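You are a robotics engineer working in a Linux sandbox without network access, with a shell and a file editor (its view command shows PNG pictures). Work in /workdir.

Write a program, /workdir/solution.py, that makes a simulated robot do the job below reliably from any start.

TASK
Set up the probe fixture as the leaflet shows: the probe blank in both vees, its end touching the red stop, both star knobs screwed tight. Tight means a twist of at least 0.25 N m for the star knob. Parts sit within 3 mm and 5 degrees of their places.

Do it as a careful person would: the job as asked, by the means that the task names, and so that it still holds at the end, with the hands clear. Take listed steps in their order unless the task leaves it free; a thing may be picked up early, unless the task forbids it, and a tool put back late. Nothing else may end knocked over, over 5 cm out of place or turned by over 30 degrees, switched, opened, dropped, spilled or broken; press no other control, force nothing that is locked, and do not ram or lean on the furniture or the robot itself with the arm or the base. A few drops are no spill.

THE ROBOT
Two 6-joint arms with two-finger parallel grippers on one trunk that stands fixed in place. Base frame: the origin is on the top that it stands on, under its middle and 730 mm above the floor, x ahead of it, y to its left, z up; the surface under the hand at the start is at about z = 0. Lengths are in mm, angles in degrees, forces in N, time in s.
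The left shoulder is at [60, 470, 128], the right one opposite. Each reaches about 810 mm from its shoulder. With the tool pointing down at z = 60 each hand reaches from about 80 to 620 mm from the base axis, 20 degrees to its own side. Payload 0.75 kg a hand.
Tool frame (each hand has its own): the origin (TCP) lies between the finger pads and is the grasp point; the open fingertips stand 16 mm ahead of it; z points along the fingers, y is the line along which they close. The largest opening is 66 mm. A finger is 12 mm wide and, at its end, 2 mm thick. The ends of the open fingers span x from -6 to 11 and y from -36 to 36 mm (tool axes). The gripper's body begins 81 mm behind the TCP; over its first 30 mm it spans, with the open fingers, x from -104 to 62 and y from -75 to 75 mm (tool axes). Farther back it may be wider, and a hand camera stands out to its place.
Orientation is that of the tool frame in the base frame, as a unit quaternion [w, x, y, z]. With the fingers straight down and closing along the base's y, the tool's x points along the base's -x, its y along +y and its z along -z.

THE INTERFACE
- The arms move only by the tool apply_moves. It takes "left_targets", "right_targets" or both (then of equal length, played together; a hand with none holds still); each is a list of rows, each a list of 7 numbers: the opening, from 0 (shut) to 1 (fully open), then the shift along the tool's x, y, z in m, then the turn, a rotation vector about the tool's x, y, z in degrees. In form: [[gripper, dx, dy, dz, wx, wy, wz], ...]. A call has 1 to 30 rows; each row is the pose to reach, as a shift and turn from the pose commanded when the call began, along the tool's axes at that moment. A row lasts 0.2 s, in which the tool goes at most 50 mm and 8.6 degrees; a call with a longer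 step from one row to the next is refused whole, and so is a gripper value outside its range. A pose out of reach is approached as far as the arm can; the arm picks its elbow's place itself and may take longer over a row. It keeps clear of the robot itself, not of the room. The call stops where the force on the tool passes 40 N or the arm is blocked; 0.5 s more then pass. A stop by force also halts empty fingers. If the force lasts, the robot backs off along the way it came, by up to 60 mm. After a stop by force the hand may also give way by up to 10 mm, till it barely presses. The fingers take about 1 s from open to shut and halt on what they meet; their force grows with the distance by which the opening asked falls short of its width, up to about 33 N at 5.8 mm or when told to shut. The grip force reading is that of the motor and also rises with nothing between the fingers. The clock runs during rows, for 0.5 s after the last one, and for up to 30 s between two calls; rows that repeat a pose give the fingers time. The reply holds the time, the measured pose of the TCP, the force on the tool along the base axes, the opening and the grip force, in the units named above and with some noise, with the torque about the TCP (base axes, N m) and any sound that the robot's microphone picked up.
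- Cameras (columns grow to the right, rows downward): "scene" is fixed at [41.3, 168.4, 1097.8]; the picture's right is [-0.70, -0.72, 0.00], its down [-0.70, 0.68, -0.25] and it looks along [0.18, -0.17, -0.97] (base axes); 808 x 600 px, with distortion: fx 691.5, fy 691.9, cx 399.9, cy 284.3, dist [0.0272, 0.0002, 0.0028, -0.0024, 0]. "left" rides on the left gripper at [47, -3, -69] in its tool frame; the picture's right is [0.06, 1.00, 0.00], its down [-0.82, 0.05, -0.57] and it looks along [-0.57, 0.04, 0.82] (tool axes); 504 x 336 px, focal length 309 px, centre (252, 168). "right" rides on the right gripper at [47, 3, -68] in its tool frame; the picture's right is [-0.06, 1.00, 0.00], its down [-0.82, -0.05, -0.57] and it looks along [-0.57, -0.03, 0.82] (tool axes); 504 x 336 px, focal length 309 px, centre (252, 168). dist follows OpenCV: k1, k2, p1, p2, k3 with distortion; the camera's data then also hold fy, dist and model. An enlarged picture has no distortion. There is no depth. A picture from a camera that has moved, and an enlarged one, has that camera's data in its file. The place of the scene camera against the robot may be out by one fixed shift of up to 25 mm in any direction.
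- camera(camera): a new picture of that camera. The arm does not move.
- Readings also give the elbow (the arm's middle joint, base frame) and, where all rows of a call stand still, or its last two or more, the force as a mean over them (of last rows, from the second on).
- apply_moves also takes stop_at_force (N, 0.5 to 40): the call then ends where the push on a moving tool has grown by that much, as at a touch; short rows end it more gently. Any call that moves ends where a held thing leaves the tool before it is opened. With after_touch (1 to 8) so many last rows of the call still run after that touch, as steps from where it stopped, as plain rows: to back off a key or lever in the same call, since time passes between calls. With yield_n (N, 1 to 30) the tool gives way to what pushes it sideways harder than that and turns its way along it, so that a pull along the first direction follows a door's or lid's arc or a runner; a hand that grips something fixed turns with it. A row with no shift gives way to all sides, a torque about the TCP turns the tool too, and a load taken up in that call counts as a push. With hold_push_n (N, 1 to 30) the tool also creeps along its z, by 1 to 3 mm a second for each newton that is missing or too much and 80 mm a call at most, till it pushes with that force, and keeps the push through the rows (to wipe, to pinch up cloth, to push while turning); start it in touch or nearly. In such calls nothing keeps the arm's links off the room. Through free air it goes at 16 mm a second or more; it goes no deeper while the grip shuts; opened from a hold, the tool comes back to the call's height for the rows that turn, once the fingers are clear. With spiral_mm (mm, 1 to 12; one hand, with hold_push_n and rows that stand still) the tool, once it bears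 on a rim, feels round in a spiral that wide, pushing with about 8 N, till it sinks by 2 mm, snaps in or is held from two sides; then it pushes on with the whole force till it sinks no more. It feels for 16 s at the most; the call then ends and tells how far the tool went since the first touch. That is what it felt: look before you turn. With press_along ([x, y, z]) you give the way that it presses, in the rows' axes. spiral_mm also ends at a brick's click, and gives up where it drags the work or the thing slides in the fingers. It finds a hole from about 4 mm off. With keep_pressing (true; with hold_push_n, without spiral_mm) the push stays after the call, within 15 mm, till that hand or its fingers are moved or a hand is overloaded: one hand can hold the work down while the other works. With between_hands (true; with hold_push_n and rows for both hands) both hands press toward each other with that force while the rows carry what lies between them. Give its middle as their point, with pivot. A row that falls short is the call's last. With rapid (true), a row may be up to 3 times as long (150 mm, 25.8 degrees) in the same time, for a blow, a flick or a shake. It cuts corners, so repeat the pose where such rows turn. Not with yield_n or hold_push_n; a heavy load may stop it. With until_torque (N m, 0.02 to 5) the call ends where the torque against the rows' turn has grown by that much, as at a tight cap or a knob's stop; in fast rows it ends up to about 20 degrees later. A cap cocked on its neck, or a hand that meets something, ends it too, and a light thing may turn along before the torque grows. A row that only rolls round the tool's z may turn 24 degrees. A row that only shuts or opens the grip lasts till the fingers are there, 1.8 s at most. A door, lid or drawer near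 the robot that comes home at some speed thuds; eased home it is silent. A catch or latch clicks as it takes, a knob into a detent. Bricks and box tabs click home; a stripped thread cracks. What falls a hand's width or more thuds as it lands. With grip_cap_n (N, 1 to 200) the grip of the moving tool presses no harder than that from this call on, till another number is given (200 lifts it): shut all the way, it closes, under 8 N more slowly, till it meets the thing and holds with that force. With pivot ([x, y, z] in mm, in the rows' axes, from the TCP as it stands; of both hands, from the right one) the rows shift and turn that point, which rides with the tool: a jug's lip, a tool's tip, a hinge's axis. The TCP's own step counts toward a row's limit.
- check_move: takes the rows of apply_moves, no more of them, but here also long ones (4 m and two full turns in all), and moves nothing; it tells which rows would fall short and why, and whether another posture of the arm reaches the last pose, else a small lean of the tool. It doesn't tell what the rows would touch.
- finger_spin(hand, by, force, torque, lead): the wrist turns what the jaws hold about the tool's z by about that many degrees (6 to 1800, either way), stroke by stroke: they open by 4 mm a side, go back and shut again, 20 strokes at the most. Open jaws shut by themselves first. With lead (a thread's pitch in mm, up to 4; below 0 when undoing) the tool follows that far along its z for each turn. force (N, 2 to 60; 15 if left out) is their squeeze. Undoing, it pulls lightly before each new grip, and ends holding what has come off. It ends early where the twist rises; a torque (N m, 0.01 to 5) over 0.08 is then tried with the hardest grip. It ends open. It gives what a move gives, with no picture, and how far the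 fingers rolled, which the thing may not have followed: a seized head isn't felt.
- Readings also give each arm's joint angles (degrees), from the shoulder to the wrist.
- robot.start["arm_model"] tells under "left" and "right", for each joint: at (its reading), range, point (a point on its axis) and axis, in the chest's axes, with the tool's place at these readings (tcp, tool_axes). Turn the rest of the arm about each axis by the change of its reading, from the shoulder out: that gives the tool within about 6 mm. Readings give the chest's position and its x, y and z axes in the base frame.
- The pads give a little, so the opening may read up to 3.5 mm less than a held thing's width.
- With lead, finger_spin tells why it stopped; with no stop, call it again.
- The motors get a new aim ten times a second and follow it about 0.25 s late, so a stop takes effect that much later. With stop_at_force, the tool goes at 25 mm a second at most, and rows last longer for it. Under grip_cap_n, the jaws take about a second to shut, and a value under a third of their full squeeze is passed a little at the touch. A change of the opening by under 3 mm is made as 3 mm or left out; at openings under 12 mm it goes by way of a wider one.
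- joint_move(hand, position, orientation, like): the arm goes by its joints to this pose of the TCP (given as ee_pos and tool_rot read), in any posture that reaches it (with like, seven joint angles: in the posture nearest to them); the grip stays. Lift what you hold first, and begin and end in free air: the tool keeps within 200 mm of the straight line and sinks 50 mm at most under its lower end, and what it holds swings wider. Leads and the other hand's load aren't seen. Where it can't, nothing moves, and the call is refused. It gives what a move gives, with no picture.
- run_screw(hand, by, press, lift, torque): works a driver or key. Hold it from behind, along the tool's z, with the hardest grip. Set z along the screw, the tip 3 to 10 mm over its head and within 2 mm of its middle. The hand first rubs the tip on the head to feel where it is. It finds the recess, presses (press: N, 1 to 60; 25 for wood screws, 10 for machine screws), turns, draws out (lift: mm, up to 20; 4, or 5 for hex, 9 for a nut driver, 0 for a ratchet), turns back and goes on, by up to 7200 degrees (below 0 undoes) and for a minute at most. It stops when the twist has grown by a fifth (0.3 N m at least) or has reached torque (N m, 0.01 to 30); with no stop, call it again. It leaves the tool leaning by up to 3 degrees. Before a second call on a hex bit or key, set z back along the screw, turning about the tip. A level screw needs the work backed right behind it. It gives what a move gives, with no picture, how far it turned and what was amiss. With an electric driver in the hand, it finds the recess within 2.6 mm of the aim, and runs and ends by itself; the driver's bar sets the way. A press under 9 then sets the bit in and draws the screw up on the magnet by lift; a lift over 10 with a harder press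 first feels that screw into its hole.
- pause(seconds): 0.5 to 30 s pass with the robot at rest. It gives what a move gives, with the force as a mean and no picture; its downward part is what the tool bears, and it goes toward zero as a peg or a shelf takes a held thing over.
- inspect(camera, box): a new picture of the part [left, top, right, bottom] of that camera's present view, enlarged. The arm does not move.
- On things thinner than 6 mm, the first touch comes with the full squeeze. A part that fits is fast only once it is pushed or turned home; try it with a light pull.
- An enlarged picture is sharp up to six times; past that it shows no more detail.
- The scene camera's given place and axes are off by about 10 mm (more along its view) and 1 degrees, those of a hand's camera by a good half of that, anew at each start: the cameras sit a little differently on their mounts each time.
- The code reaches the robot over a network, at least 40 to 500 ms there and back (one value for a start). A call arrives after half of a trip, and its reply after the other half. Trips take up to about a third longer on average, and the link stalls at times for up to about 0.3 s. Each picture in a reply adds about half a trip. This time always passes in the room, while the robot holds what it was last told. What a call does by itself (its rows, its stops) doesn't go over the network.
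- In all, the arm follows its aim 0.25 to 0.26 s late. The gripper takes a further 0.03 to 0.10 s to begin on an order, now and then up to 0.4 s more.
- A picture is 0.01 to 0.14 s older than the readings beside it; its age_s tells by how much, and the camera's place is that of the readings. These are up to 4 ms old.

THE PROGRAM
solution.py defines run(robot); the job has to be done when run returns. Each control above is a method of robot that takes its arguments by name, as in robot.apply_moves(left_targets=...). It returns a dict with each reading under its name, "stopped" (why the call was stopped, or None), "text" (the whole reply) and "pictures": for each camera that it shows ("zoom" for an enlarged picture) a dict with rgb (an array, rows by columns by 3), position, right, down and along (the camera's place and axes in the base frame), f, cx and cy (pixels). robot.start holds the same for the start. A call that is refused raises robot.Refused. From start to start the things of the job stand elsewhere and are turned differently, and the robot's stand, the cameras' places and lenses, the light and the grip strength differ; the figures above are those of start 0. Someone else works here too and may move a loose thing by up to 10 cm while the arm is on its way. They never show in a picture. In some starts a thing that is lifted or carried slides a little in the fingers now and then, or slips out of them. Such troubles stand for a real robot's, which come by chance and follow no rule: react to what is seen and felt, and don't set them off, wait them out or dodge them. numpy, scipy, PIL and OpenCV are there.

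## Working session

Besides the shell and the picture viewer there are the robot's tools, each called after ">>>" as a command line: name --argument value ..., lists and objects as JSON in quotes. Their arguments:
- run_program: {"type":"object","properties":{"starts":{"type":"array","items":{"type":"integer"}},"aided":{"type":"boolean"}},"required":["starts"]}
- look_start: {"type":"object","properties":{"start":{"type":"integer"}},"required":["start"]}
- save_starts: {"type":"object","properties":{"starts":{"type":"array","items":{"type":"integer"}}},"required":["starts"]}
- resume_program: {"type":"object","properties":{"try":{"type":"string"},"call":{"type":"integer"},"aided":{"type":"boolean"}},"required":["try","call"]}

Start 0 reads:
time_s: 0.0
left_ee_pos: [351.1, 49.9, 217.3]
left_tool_rot: [-0.003, 0.001, 1.0, 0.006]
left_ft_force: [-0.7, -0.6, 1.0]
left_ft_torque: [0.01, 0.02, 0.02]
left_width: 65.9
left_gripper_force: 0.0
left_joint angles: [55.3, 36.3, 0.0, 37.7, 0.0, 106.9, 55.2]
left_elbow: [187.9, 285.0, 335.0]
right_ee_pos: [300.6, -291.3, 329.9]
right_tool_rot: [-0.004, -0.002, 1.0, -0.004]
right_ft_force: [-0.3, -0.8, 0.8]
right_ft_torque: [0.02, 0.02, 0.01]
right_width: 65.9
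right_gripper_force: 0.1
right_joint angles: [36.7, -7.9, 0.0, 79.2, -0.1, 109.4, 36.4]
right_elbow: [74.1, -459.2, 433.1]
chest position: [-0.1, 0.2, 128.1]
chest axes: [[1.0, 0.0, 0.0], [0.0, 1.0, 0.0], [0.0, 0.0, 1.0]]
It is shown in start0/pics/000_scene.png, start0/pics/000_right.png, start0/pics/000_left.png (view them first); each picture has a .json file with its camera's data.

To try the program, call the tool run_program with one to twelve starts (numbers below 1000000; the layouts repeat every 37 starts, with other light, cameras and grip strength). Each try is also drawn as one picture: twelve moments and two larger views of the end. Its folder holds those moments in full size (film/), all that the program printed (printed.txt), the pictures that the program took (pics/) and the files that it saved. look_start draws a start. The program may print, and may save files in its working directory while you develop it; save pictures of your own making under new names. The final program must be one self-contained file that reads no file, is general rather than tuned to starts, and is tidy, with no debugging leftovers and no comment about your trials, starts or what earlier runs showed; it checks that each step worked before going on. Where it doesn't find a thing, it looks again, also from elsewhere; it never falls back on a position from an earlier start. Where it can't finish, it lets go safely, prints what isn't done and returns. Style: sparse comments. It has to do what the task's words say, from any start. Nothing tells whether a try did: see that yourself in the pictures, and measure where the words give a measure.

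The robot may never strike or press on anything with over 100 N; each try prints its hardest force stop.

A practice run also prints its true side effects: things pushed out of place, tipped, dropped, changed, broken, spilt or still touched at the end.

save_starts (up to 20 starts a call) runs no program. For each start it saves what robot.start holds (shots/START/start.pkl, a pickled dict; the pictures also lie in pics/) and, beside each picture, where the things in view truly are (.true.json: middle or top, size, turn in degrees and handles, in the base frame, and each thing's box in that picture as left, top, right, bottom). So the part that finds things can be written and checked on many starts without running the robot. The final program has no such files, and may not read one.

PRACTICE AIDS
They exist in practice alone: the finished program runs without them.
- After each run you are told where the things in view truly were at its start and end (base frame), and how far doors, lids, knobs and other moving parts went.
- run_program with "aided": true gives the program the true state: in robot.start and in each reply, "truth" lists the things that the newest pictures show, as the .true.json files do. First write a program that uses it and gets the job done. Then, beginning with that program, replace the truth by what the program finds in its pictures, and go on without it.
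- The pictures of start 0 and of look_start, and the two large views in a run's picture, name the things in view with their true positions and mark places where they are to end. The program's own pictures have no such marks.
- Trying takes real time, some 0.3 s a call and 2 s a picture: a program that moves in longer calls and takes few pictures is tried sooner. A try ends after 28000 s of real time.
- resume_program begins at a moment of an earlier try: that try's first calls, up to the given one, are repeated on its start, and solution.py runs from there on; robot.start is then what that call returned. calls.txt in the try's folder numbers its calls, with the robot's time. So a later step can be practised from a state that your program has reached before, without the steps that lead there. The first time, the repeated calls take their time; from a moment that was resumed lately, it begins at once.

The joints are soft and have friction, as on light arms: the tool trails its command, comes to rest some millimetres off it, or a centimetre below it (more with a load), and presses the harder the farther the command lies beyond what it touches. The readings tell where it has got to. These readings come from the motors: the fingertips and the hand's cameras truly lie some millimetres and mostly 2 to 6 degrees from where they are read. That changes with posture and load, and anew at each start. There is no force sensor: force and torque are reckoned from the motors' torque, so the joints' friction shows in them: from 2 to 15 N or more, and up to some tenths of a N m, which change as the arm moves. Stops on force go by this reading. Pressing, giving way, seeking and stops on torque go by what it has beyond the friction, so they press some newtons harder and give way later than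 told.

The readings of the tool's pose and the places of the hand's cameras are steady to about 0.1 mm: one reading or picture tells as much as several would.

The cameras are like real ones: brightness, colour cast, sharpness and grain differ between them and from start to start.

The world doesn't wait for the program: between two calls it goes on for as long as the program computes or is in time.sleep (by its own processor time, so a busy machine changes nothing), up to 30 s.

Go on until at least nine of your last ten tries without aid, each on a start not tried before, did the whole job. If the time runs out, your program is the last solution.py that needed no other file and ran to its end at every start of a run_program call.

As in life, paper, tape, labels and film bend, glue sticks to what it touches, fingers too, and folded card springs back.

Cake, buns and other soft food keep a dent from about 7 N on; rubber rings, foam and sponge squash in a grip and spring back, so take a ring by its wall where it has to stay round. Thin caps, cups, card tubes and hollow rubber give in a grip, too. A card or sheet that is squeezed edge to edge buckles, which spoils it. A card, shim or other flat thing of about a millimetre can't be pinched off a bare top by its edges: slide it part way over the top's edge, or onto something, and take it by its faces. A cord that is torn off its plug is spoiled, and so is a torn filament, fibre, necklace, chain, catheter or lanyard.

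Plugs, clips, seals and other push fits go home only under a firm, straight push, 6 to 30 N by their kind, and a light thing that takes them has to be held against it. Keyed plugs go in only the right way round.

```bash
cd /workdir; ls -laR . | head -50; cat start0/pics/*.json
```

```text
.:
total 16
drwxr-xr-x  4 agent agent 4096 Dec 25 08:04 .
drwxr-xr-x 22 root  root  4096 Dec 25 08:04 ..
drwxr-xr-x  2 agent agent 4096 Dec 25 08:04 pics
drwxr-xr-x  3 agent agent 4096 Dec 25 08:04 start0

./pics:
total 8
drwxr-xr-x 2 agent agent 4096 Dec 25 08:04 .
drwxr-xr-x 4 agent agent 4096 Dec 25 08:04 ..

./start0:
total 12
drwxr-xr-x 3 agent agent 4096 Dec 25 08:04 .
drwxr-xr-x 4 agent agent 4096 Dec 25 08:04 ..
drwxr-xr-x 2 agent agent 4096 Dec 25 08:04 pics

./start0/pics:
total 1056
drwxr-xr-x 2 agent agent   4096 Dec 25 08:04 .
drwxr-xr-x 3 agent agent   4096 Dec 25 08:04 ..
-rw-r--r-- 1 agent agent    193 Jan  1  1970 000_left.json
-rw-r--r-- 1 agent agent 201406 Jan  1  1970 000_left.png
-rw-r--r-- 1 agent agent    197 Jan  1  1970 000_right.json
-rw-r--r-- 1 agent agent 233097 Jan  1  1970 000_right.png
-rw-r--r-- 1 agent agent    272 Jan  1  1970 000_scene.json
-rw-r--r-- 1 agent agent 621160 Jan  1  1970 000_scene.png
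{"position": [305.0, 45.4, 285.7], "right": [-0.059, 0.9981, 0.0138], "down": [0.8215, 0.0406, 0.5688], "along": [0.5672, 0.0449, -0.8224], "f": 308.9, "cx": 252.0, "cy": 168.0, "age_s": 0.033}{"position": [254.1, -287.6, 399.8], "right": [0.0561, 0.9984, -0.008], "down": [0.8216, -0.0416, 0.5686], "along": [0.5674, -0.0385, -0.8226], "f": 308.9, "cx": 252.0, "cy": 168.0, "age_s": 0.028}{"position": [41.3, 168.4, 1097.8], "right": [-0.6964, -0.7176, 0.0], "down": [-0.6957, 0.6752, -0.2453], "along": [0.176, -0.1708, -0.9695], "f": 691.5, "cx": 399.9, "cy": 284.3, "fy": 691.9, "dist": [0.0272, 0.0002, 0.0028, -0.0024, 0], "model": "radial", "age_s": 0.03}
```

View /workdir/start0/pics/000_scene.png

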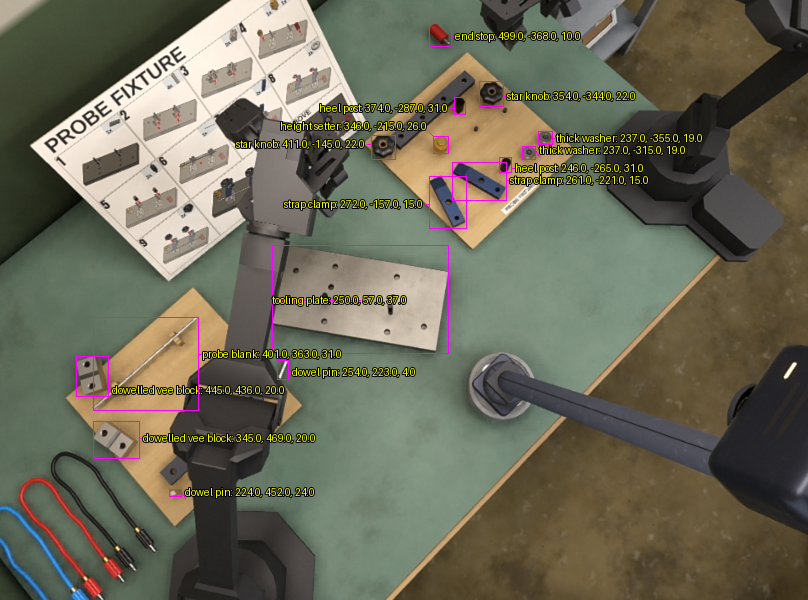

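View /workdir/start0/pics/000_right.png

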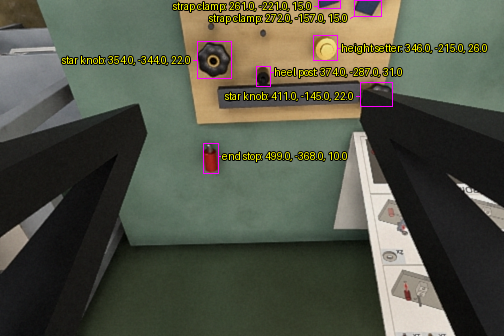

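View /workdir/start0/pics/000_left.png

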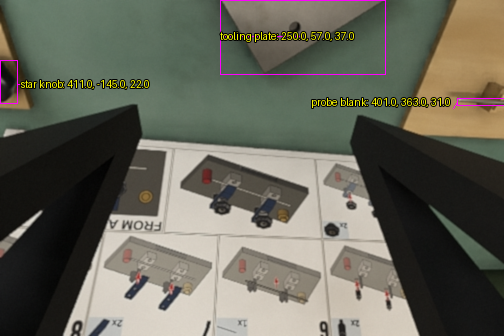

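>>> save_starts --starts '[0,1,2,3,4,5,6,7,8,9,10,11,12,13,14,15,16,17,18,19]'

```text
shots/0: start.pkl, pics/000_scene.true.json, pics/000_right.true.json, pics/000_left.true.json
shots/1: start.pkl, pics/000_scene.true.json, pics/000_right.true.json, pics/000_left.true.json
shots/2: start.pkl, pics/000_scene.true.json, pics/000_right.true.json, pics/000_left.true.json
shots/3: start.pkl, pics/000_scene.true.json, pics/000_right.true.json, pics/000_left.true.json
shots/4: start.pkl, pics/000_scene.true.json, pics/000_right.true.json, pics/000_left.true.json
shots/5: start.pkl, pics/000_scene.true.json, pics/000_right.true.json, pics/000_left.true.json
shots/6: start.pkl, pics/000_scene.true.json, pics/000_right.true.json, pics/000_left.true.json
shots/7: start.pkl, pics/000_scene.true.json, pics/000_right.true.json, pics/000_left.true.json
shots/8: start.pkl, pics/000_scene.true.json, pics/000_right.true.json, pics/000_left.true.json
shots/9: start.pkl, pics/000_scene.true.json, pics/000_right.true.json, pics/000_left.true.json
shots/10: start.pkl, pics/000_scene.true.json, pics/000_right.true.json, pics/000_left.true.json
shots/11: start.pkl, pics/000_scene.true.json, pics/000_right.true.json, pics/000_left.true.json
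shots/12: start.pkl, pics/000_scene.true.json, pics/000_right.true.json, pics/000_left.true.json
shots/13: start.pkl, pics/000_scene.true.json, pics/000_right.true.json, pics/000_left.true.json
shots/14: start.pkl, pics/000_scene.true.json, pics/000_right.true.json, pics/000_left.true.json
shots/15: start.pkl, pics/000_scene.true.json, pics/000_right.true.json, pics/000_left.true.json
shots/16: start.pkl, pics/000_scene.true.json, pics/000_right.true.json, pics/000_left.true.json
shots/17: start.pkl, pics/000_scene.true.json, pics/000_right.true.json, pics/000_left.true.json
shots/18: start.pkl, pics/000_scene.true.json, pics/000_right.true.json, pics/000_left.true.json
shots/19: start.pkl, pics/000_scene.true.json, pics/000_right.true.json, pics/000_left.true.json
```

>>> look_start --start 1

```text
time_s: 0.0
left_ee_pos: [349.1, 61.2, 217.7]
left_tool_rot: [-0.004, 0.0, 1.0, 0.006]
left_ft_force: [0.2, 0.4, -0.1]
left_ft_torque: [-0.02, 0.02, -0.02]
left_width: 66.1
left_gripper_force: 0.1
left_joint angles: [54.7, 32.6, 0.0, 44.1, 0.0, 104.2, 54.7]
left_elbow: [182.0, 297.0, 349.0]
right_ee_pos: [305.2, -286.5, 293.0]
right_tool_rot: [-0.003, -0.001, 1.0, -0.002]
right_ft_force: [-0.4, -0.2, 0.1]
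right_ft_torque: [0.0, 0.01, 0.01]
right_width: 66.1
right_gripper_force: 0.1
right_joint angles: [36.8, -8.6, 0.0, 87.3, 0.0, 101.9, 36.7]
right_elbow: [70.9, -462.1, 434.3]
chest position: [0.1, -0.1, 128.0]
chest axes: [[1.0, 0.0004, 0.0], [-0.0004, 1.0, 0.0], [0.0, 0.0, 1.0]]
pictures: runs/002_start1/pics/000_scene.png, runs/002_start1/pics/000_right.png, runs/002_start1/pics/000_left.png
```

View /workdir/runs/002_start1/pics/000_scene.png

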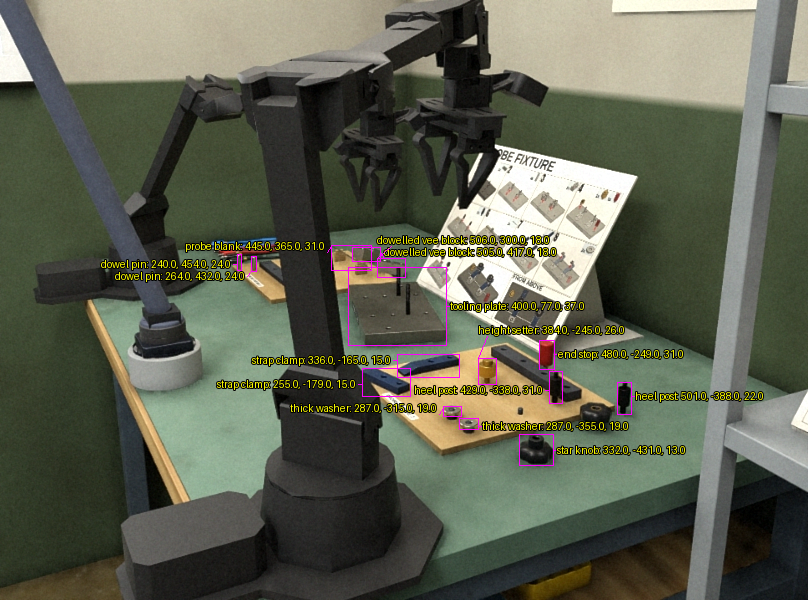

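```bash
cd /workdir; cat shots/0/pics/000_scene.true.json; echo; python3 -c "
import pickle
s=pickle.load(open('shots/0/start.pkl','rb'))
for k,v in s.items():
    if k=='pictures':
        for c,p in v.items(): print(c,{a:(b if a!='rgb' else b.shape) for a,b in p.items()})
    else: print(k,v)
"; nproc; free -g; python3 -V; pip list 2>/dev/null
```

```text
{"time_s": 0.0, "things": [{"name": "tooling plate", "centre": [250.0, 57.0, 37.0], "size": [260.0, 130.0, 74.0], "yaw": 36.0, "tilt": 0, "foot_top_z": [0.0, 74.0], "box": [272, 245, 448, 353]}, {"name": "dowel pin", "centre": [224.0, 452.0, 24.0], "size": [8.0, 8.0, 30.0], "yaw": -59.0, "tilt": 0, "foot_top_z": [9.0, 39.0], "box": [169, 489, 181, 496]}, {"name": "dowel pin", "centre": [254.0, 223.0, 4.0], "size": [8.0, 8.0, 30.0], "yaw": -155.0, "tilt": 90, "foot_top_z": [-2.0, 9.0], "box": [277, 360, 288, 379]}, {"name": "dowelled vee block", "centre": [445.0, 436.0, 20.0], "size": [28.0, 52.0, 22.0], "yaw": 65.0, "tilt": 0, "foot_top_z": [9.0, 31.0], "box": [76, 356, 108, 396]}, {"name": "heel post", "centre": [374.0, -287.0, 31.0], "size": [16.0, 16.0, 43.0], "yaw": -155.0, "tilt": 0, "foot_top_z": [9.0, 52.0], "box": [454, 97, 465, 114]}, {"name": "strap clamp", "centre": [272.0, -157.0, 15.0], "size": [22.0, 90.0, 11.0], "yaw": 71.0, "tilt": 0, "foot_top_z": [9.0, 20.0], "box": [429, 176, 466, 228]}, {"name": "thick washer", "centre": [237.0, -315.0, 19.0], "size": [22.0, 22.0, 4.0], "yaw": -90.0, "tilt": 0, "foot_top_z": [17.0, 21.0], "box": [522, 146, 535, 159]}, {"name": "dowelled vee block", "centre": [345.0, 469.0, 20.0], "size": [28.0, 52.0, 22.0], "yaw": -77.0, "tilt": 0, "foot_top_z": [9.0, 31.0], "box": [93, 421, 139, 458]}, {"name": "heel post", "centre": [246.0, -265.0, 31.0], "size": [16.0, 16.0, 43.0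], "yaw": 19.0, "tilt": 0, "foot_top_z": [9.0, 52.0], "box": [499, 157, 511, 172]}, {"name": "strap clamp", "centre": [261.0, -221.0, 15.0], "size": [22.0, 90.0, 11.0], "yaw": 104.0, "tilt": 0, "foot_top_z": [9.0, 20.0], "box": [452, 162, 506, 200]}, {"name": "thick washer", "centre": [237.0, -355.0, 19.0], "size": [22.0, 22.0, 4.0], "yaw": -90.0, "tilt": 0, "foot_top_z": [17.0, 21.0], "box": [538, 131, 552, 144]}, {"name": "end stop", "centre": [499.0, -368.0, 10.0], "size": [20.0, 20.0, 44.0], "yaw": 88.0, "tilt": 90, "foot_top_z": [-2.0, 22.0], "box": [429, 23, 451, 46]}, {"name": "height setter", "centre": [346.0, -215.0, 26.0], "size": [24.0, 24.0, 34.0], "yaw": -67.0, "tilt": 0, "foot_top_z": [9.0, 44.0], "box": [433, 136, 448, 153]}, {"name": "probe blank", "centre": [401.0, 363.0, 31.0], "size": [199.0, 4.0, 4.0], "yaw": -90.0, "tilt": 0, "foot_top_z": [29.0, 33.0], "box": [93, 317, 198, 410]}, {"name": "star knob", "centre": [411.0, -145.0, 22.0], "size": [40.0, 39.0, 25.0], "yaw": 125.0, "tilt": 0, "foot_top_z": [9.0, 34.0], "box": [371, 135, 395, 159]}, {"name": "star knob", "centre": [354.0, -344.0, 22.0], "size": [40.0, 39.0, 25.0], "yaw": 28.0, "tilt": 0, "foot_top_z": [9.0, 34.0], "box": [479, 81, 503, 106]}]}
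stopped None
text time_s: 0.0
left_ee_pos: [351.1, 49.9, 217.3]
left_tool_rot: [-0.003, 0.001, 1.0, 0.006]
left_ft_force: [-0.7, -0.6, 1.0]
left_ft_torque: [0.01, 0.02, 0.02]
left_width: 65.9
left_gripper_force: 0.0
left_joint angles: [55.3, 36.3, 0.0, 37.7, 0.0, 106.9, 55.2]
left_elbow: [187.9, 285.0, 335.0]
right_ee_pos: [300.6, -291.3, 329.9]
right_tool_rot: [-0.004, -0.002, 1.0, -0.004]
right_ft_force: [-0.3, -0.8, 0.8]
right_ft_torque: [0.02, 0.02, 0.01]
right_width: 65.9
right_gripper_force: 0.1
right_joint angles: [36.7, -7.9, 0.0, 79.2, -0.1, 109.4, 36.4]
right_elbow: [74.1, -459.2, 433.1]
chest position: [-0.1, 0.2, 128.1]
chest axes: [[1.0, 0.0, 0.0], [0.0, 1.0, 0.0], [0.0, 0.0, 1.0]]
time_s 0.0
left_ee_pos [351.1, 49.9, 217.3]
left_tool_rot [-0.003, 0.001, 1.0, 0.006]
left_ft_force [-0.7, -0.6, 1.0]
left_ft_torque [0.01, 0.02, 0.02]
left_width 65.9
left_gripper_force 0.0
left_joint angles [55.3, 36.3, 0.0, 37.7, 0.0, 106.9, 55.2]
left_elbow [187.9, 285.0, 335.0]
right_ee_pos [300.6, -291.3, 329.9]
right_tool_rot [-0.004, -0.002, 1.0, -0.004]
right_ft_force [-0.3, -0.8, 0.8]
right_ft_torque [0.02, 0.02, 0.01]
right_width 65.9
right_gripper_force 0.1
right_joint angles [36.7, -7.9, 0.0, 79.2, -0.1, 109.4, 36.4]
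right_elbow [74.1, -459.2, 433.1]
chest position [-0.1, 0.2, 128.1]
chest axes [[1.0, 0.0, 0.0], [0.0, 1.0, 0.0], [0.0, 0.0, 1.0]]
scene {'position': array([  41.3,  168.4, 1097.8]), 'right': array([-0.6964, -0.7176,  0.    ]), 'down': array([-0.6957,  0.6752, -0.2453]), 'along': array([ 0.176 , -0.1708, -0.9695]), 'f': 691.5, 'cx': 399.9, 'cy': 284.3, 'fy': 691.9, 'dist': array([ 0.0272,  0.0002,  0.0028, -0.0024,  0.    ]), 'model': 'radial', 'age_s': 0.03, 'rgb': (600, 808, 3)}
right {'position': array([ 254.1, -287.6,  399.8]), 'right': array([ 0.0561,  0.9984, -0.008 ]), 'down': array([ 0.8216, -0.0416,  0.5686]), 'along': array([ 0.5674, -0.0385, -0.8226]), 'f': 308.9, 'cx': 252.0, 'cy': 168.0, 'age_s': 0.028, 'rgb': (336, 504, 3)}
left {'position': array([305. ,  45.4, 285.7]), 'right': array([-0.059 ,  0.9981,  0.0138]), 'down': array([0.8215, 0.0406, 0.5688]), 'along': array([ 0.5672,  0.0449, -0.8224]), 'f': 308.9, 'cx': 252.0, 'cy': 168.0, 'age_s': 0.033, 'rgb': (336, 504, 3)}
arm_model {'left': {'at': [55.3, 36.31, 0.0, 37.72, -0.02, 106.87, 55.16], 'range': [[-175.0, 175.0], [-104.0, 70.0], [0.0, 0.0], [2.0, 178.0], [-175.0, 175.0], [-105.0, 126.0], [-175.0, 175.0]], 'point': [[60.0, 470.0, -48.0], [60.0, 470.0, 0.0], [60.0, 470.0, 0.0], [188.4, 284.5, 206.5], [297.9, 126.4, 261.6], [352.6, 47.4, 289.1], [351.7, 48.8, 184.4]], 'axis': [[0.0, 0.0, -1.0], [0.8221, 0.5693, 0.0], [0.0, 0.0, 0.0], [0.8221, 0.5693, 0.0], [-0.5473, 0.7904, -0.2753], [0.8221, 0.5694, 0.0003], [0.0085, -0.0129, 0.9999]], 'slides': [False, False, False, False, False, False, False], 'tcp': [351.0, 50.0, 89.4], 'tool_axes': [[-1.0, 0.0015, 0.0078], [0.0016, 0.9999, 0.0129], [-0.0077, 0.0129, -0.9999]]}, 'right': {'at': [36.66, -7.86, 0.0, 79.16, -0.09, 109.38, 36.43], 'range': [[-175.0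, 175.0], [-104.0, 70.0], [0.0, 0.0], [2.0, 178.0], [-175.0, 175.0], [-105.0, 126.0], [-175.0, 175.0]], 'point': [[60.0, -470.0, -48.0], [60.0, -470.0, 0.0], [60.0, -470.0, 0.0], [74.4, -459.3, 305.4], [226.4, -346.2, 369.5], [302.4, -289.6, 401.5], [301.5, -290.5, 296.8]], 'axis': [[0.0, 0.0, 1.0], [-0.597, 0.8022, 0.0], [0.0, 0.0, 0.0], [-0.597, 0.8022, 0.0], [0.7599, 0.5655, 0.3206], [-0.5966, 0.8025, -0.0016], [-0.0086, -0.0083, -0.9999]], 'slides': [False, False, False, False, False, False, False], 'tcp': [300.7, -291.3, 201.8], 'tool_axes': [[-1.0, -0.0026, 0.0078], [-0.0027, 1.0, -0.0083], [-0.0078, -0.0083, -0.9999]]}}
2
               total        used        free      shared  buff/cache   available
Mem:               3           0           3           0           0           3
Swap:              0           0           0
Python 3.13.15
```

```bash
cd /workdir; mkdir -p tmp; cat > mont.py <<'E'
import pickle,sys,numpy as np,cv2
def mont(ims,cols,name,scale=1):
    h=max(i.shape[0] for i in ims); w=max(i.shape[1] for i in ims)
    rows=(len(ims)+cols-1)//cols
    M=np.zeros((rows*h,cols*w,3),np.uint8)
    for k,i in enumerate(ims):
        M[k//cols*h:k//cols*h+i.shape[0],k%cols*w:k%cols*w+i.shape[1]]=i
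    if scale!=1: M=cv2.resize(M,None,fx=scale,fy=scale,interpolation=cv2.INTER_AREA if scale<1 else cv2.INTER_CUBIC)
    cv2.imwrite(name,M[:,:,::-1])
E
python3 -c "
from mont import *
S=[pickle.load(open(f'shots/{i}/start.pkl','rb')) for i in range(20)]
for k in range(3):
    mont([s['pictures']['scene']['rgb'] for s in S[2+k*6:8+k*6]],3,f'tmp/m{k}.png',0.8)
for s in S:
    p=s['pictures']['scene']; print(p['position'],p['along'],p['f'],p['rgb'].shape,s['left_ee_pos'],s['right_ee_pos'], s['pictures']['left']['f'],s['pictures']['left']['rgb'].shape)
"; python3 -c "import numpy,scipy,cv2,PIL;print(numpy.__version__,scipy.__version__,cv2.__version__)"; python3 -c "import torch"; python3 -c "import matplotlib"; python3 -c "import sklearn"; which gcc g++ cc
```

```text
[  41.3  168.4 1097.8] [ 0.176  -0.1708 -0.9695] 691.5 (600, 808, 3) [351.1, 49.9, 217.3] [300.6, -291.3, 329.9] 308.9 (336, 504, 3)
[ -185.7 -1130.6   487.7] [ 0.4207  0.8443 -0.3318] 829.8 (600, 808, 3) [349.1, 61.2, 217.7] [305.2, -286.5, 293.0] 308.9 (336, 504, 3)
[-312.8 -459.3  677.4] [ 0.6231  0.4635 -0.63  ] 829.8 (600, 808, 3) [288.8, 34.0, 266.0] [298.4, -191.3, 271.1] 308.9 (336, 504, 3)
[  57.6   97.2 1065.6] [ 0.1935 -0.1398 -0.9711] 705.5 (600, 808, 3) [289.9, -0.7, 217.3] [294.4, -297.7, 307.0] 308.9 (336, 504, 3)
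[ -113.5 -1152.    405.8] [ 0.3188  0.916  -0.2436] 829.8 (600, 808, 3) [290.1, 6.0, 217.8] [391.0, -411.5, 278.1] 308.9 (336, 504, 3)
[  22.4  130.4 1102.4] [ 0.2304 -0.0587 -0.9713] 599.5 (600, 808, 3) [292.0, 600.3, 184.8] [298.0, -191.4, 253.9] 308.9 (336, 504, 3)
[ -183.5 -1128.1   435.2] [ 0.3912  0.8823 -0.2618] 829.8 (600, 808, 3) [290.1, 11.9, 216.8] [313.8, -276.9, 290.8] 308.9 (336, 504, 3)
[  47.5  177.3 1081.8] [ 0.1792 -0.1411 -0.9736] 656.1 (600, 808, 3) [396.0, 469.9, 217.4] [348.1, -276.0, 220.6] 308.9 (336, 504, 3)
[ -97.  -120.6 1036.8] [ 0.3197  0.111  -0.941 ] 719.2 (600, 808, 3) [289.8, 20.1, 217.3] [320.5, -269.0, 267.3] 308.9 (336, 504, 3)
[-106.2 -413.1  877.8] [ 0.3624  0.3799 -0.8511] 621.1 (600, 808, 3) [344.0, 84.9, 218.2] [419.6, -386.6, 247.9] 308.9 (336, 504, 3)
[-337.1 -532.2  542. ] [ 0.6893  0.5563 -0.4641] 829.8 (600, 808, 3) [290.1, 7.3, 217.4] [312.8, -277.8, 286.4] 308.9 (336, 504, 3)
[  32.2 -901.7  425.8] [ 0.2426  0.8919 -0.3816] 752.8 (600, 808, 3) [289.7, -7.3, 217.3] [264.3, -354.8, 296.2] 308.9 (336, 504, 3)
[  49.3  344.5 1014.5] [ 0.1605 -0.3027 -0.9395] 590.1 (600, 808, 3) [335.7, 113.2, 218.4] [314.6, -163.8, 219.6] 308.9 (336, 504, 3)
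[  20.   101.1 1096. ] [ 0.1571 -0.0891 -0.9836] 719.9 (600, 808, 3) [348.3, 63.5, 217.6] [309.9, -280.8, 262.2] 308.9 (336, 504, 3)
[   6.5 -842.6  426. ] [ 0.3376  0.8649 -0.3714] 783.9 (600, 808, 3) [395.6, 470.5, 203.9] [349.0, -374.8, 304.2] 308.9 (336, 504, 3)
[ -30.2  -83.  1030.8] [ 0.2826  0.06   -0.9574] 651.9 (600, 808, 3) [396.6, 469.7, 283.5] [295.6, -366.5, 287.8] 308.9 (336, 504, 3)
[ -175.4 -1193.4   474.9] [ 0.4065  0.8692 -0.2815] 829.8 (600, 808, 3) [290.4, -3.3, 217.1] [303.4, -433.8, 292.6] 308.9 (336, 504, 3)
[-299.7 -585.   462.6] [ 0.707   0.6171 -0.3455] 790.8 (600, 808, 3) [347.1, 72.0, 218.3] [314.0, -163.1, 218.8] 308.9 (336, 504, 3)
[ -212.7 -1124.8   525.9] [ 0.3997  0.8484 -0.347 ] 829.8 (600, 808, 3) [290.1, 0.7, 216.6] [331.5, -413.2, 295.8] 308.9 (336, 504, 3)
[  17.5 -791.6  339.6] [ 0.3856  0.878  -0.2835] 809.9 (600, 808, 3) [350.8, 50.0, 217.5] [417.5, -286.1, 219.5] 308.9 (336, 504, 3)
2.3.5 1.16.1 4.12.0Traceback (most recent call last):
  File "<string>", line 1, in <module>
    import torch
ModuleNotFoundError: No module named 'torch'
Traceback (most recent call last):
  File "<string>", line 1, in <module>
    import matplotlib
ModuleNotFoundError: No module named 'matplotlib'
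Traceback (most recent call last):
  File "<string>", line 1, in <module>
    import sklearn
ModuleNotFoundError: No module named 'sklearn'
which: no gcc in (/usr/local/sbin:/usr/local/bin:/usr/sbin:/usr/bin:/sbin:/bin)
which: no g++ in (/usr/local/sbin:/usr/local/bin:/usr/sbin:/usr/bin:/sbin:/bin)
which: no cc in (/usr/local/sbin:/usr/local/bin:/usr/sbin:/usr/bin:/sbin:/bin)
```

>>> save_starts --starts '[20,21,22,23,24,25,26,27,28,29,30,31,32,33,34,35,36]'

```text
shots/20: start.pkl, pics/000_scene.true.json, pics/000_right.true.json, pics/000_left.true.json
shots/21: start.pkl, pics/000_scene.true.json, pics/000_right.true.json, pics/000_left.true.json
shots/22: start.pkl, pics/000_scene.true.json, pics/000_right.true.json, pics/000_left.true.json
shots/23: start.pkl, pics/000_scene.true.json, pics/000_right.true.json, pics/000_left.true.json
shots/24: start.pkl, pics/000_scene.true.json, pics/000_right.true.json, pics/000_left.true.json
shots/25: start.pkl, pics/000_scene.true.json, pics/000_right.true.json, pics/000_left.true.json
shots/26: start.pkl, pics/000_scene.true.json, pics/000_right.true.json, pics/000_left.true.json
shots/27: start.pkl, pics/000_scene.true.json, pics/000_right.true.json, pics/000_left.true.json
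shots/28: start.pkl, pics/000_scene.true.json, pics/000_right.true.json, pics/000_left.true.json
shots/29: start.pkl, pics/000_scene.true.json, pics/000_right.true.json, pics/000_left.true.json
shots/30: start.pkl, pics/000_scene.true.json, pics/000_right.true.json, pics/000_left.true.json
shots/31: start.pkl, pics/000_scene.true.json, pics/000_right.true.json, pics/000_left.true.json
shots/32: start.pkl, pics/000_scene.true.json, pics/000_right.true.json, pics/000_left.true.json
shots/33: start.pkl, pics/000_scene.true.json, pics/000_right.true.json, pics/000_left.true.json
shots/34: start.pkl, pics/000_scene.true.json, pics/000_right.true.json, pics/000_left.true.json
shots/35: start.pkl, pics/000_scene.true.json, pics/000_right.true.json, pics/000_left.true.json
shots/36: start.pkl, pics/000_scene.true.json, pics/000_right.true.json, pics/000_left.true.json
```

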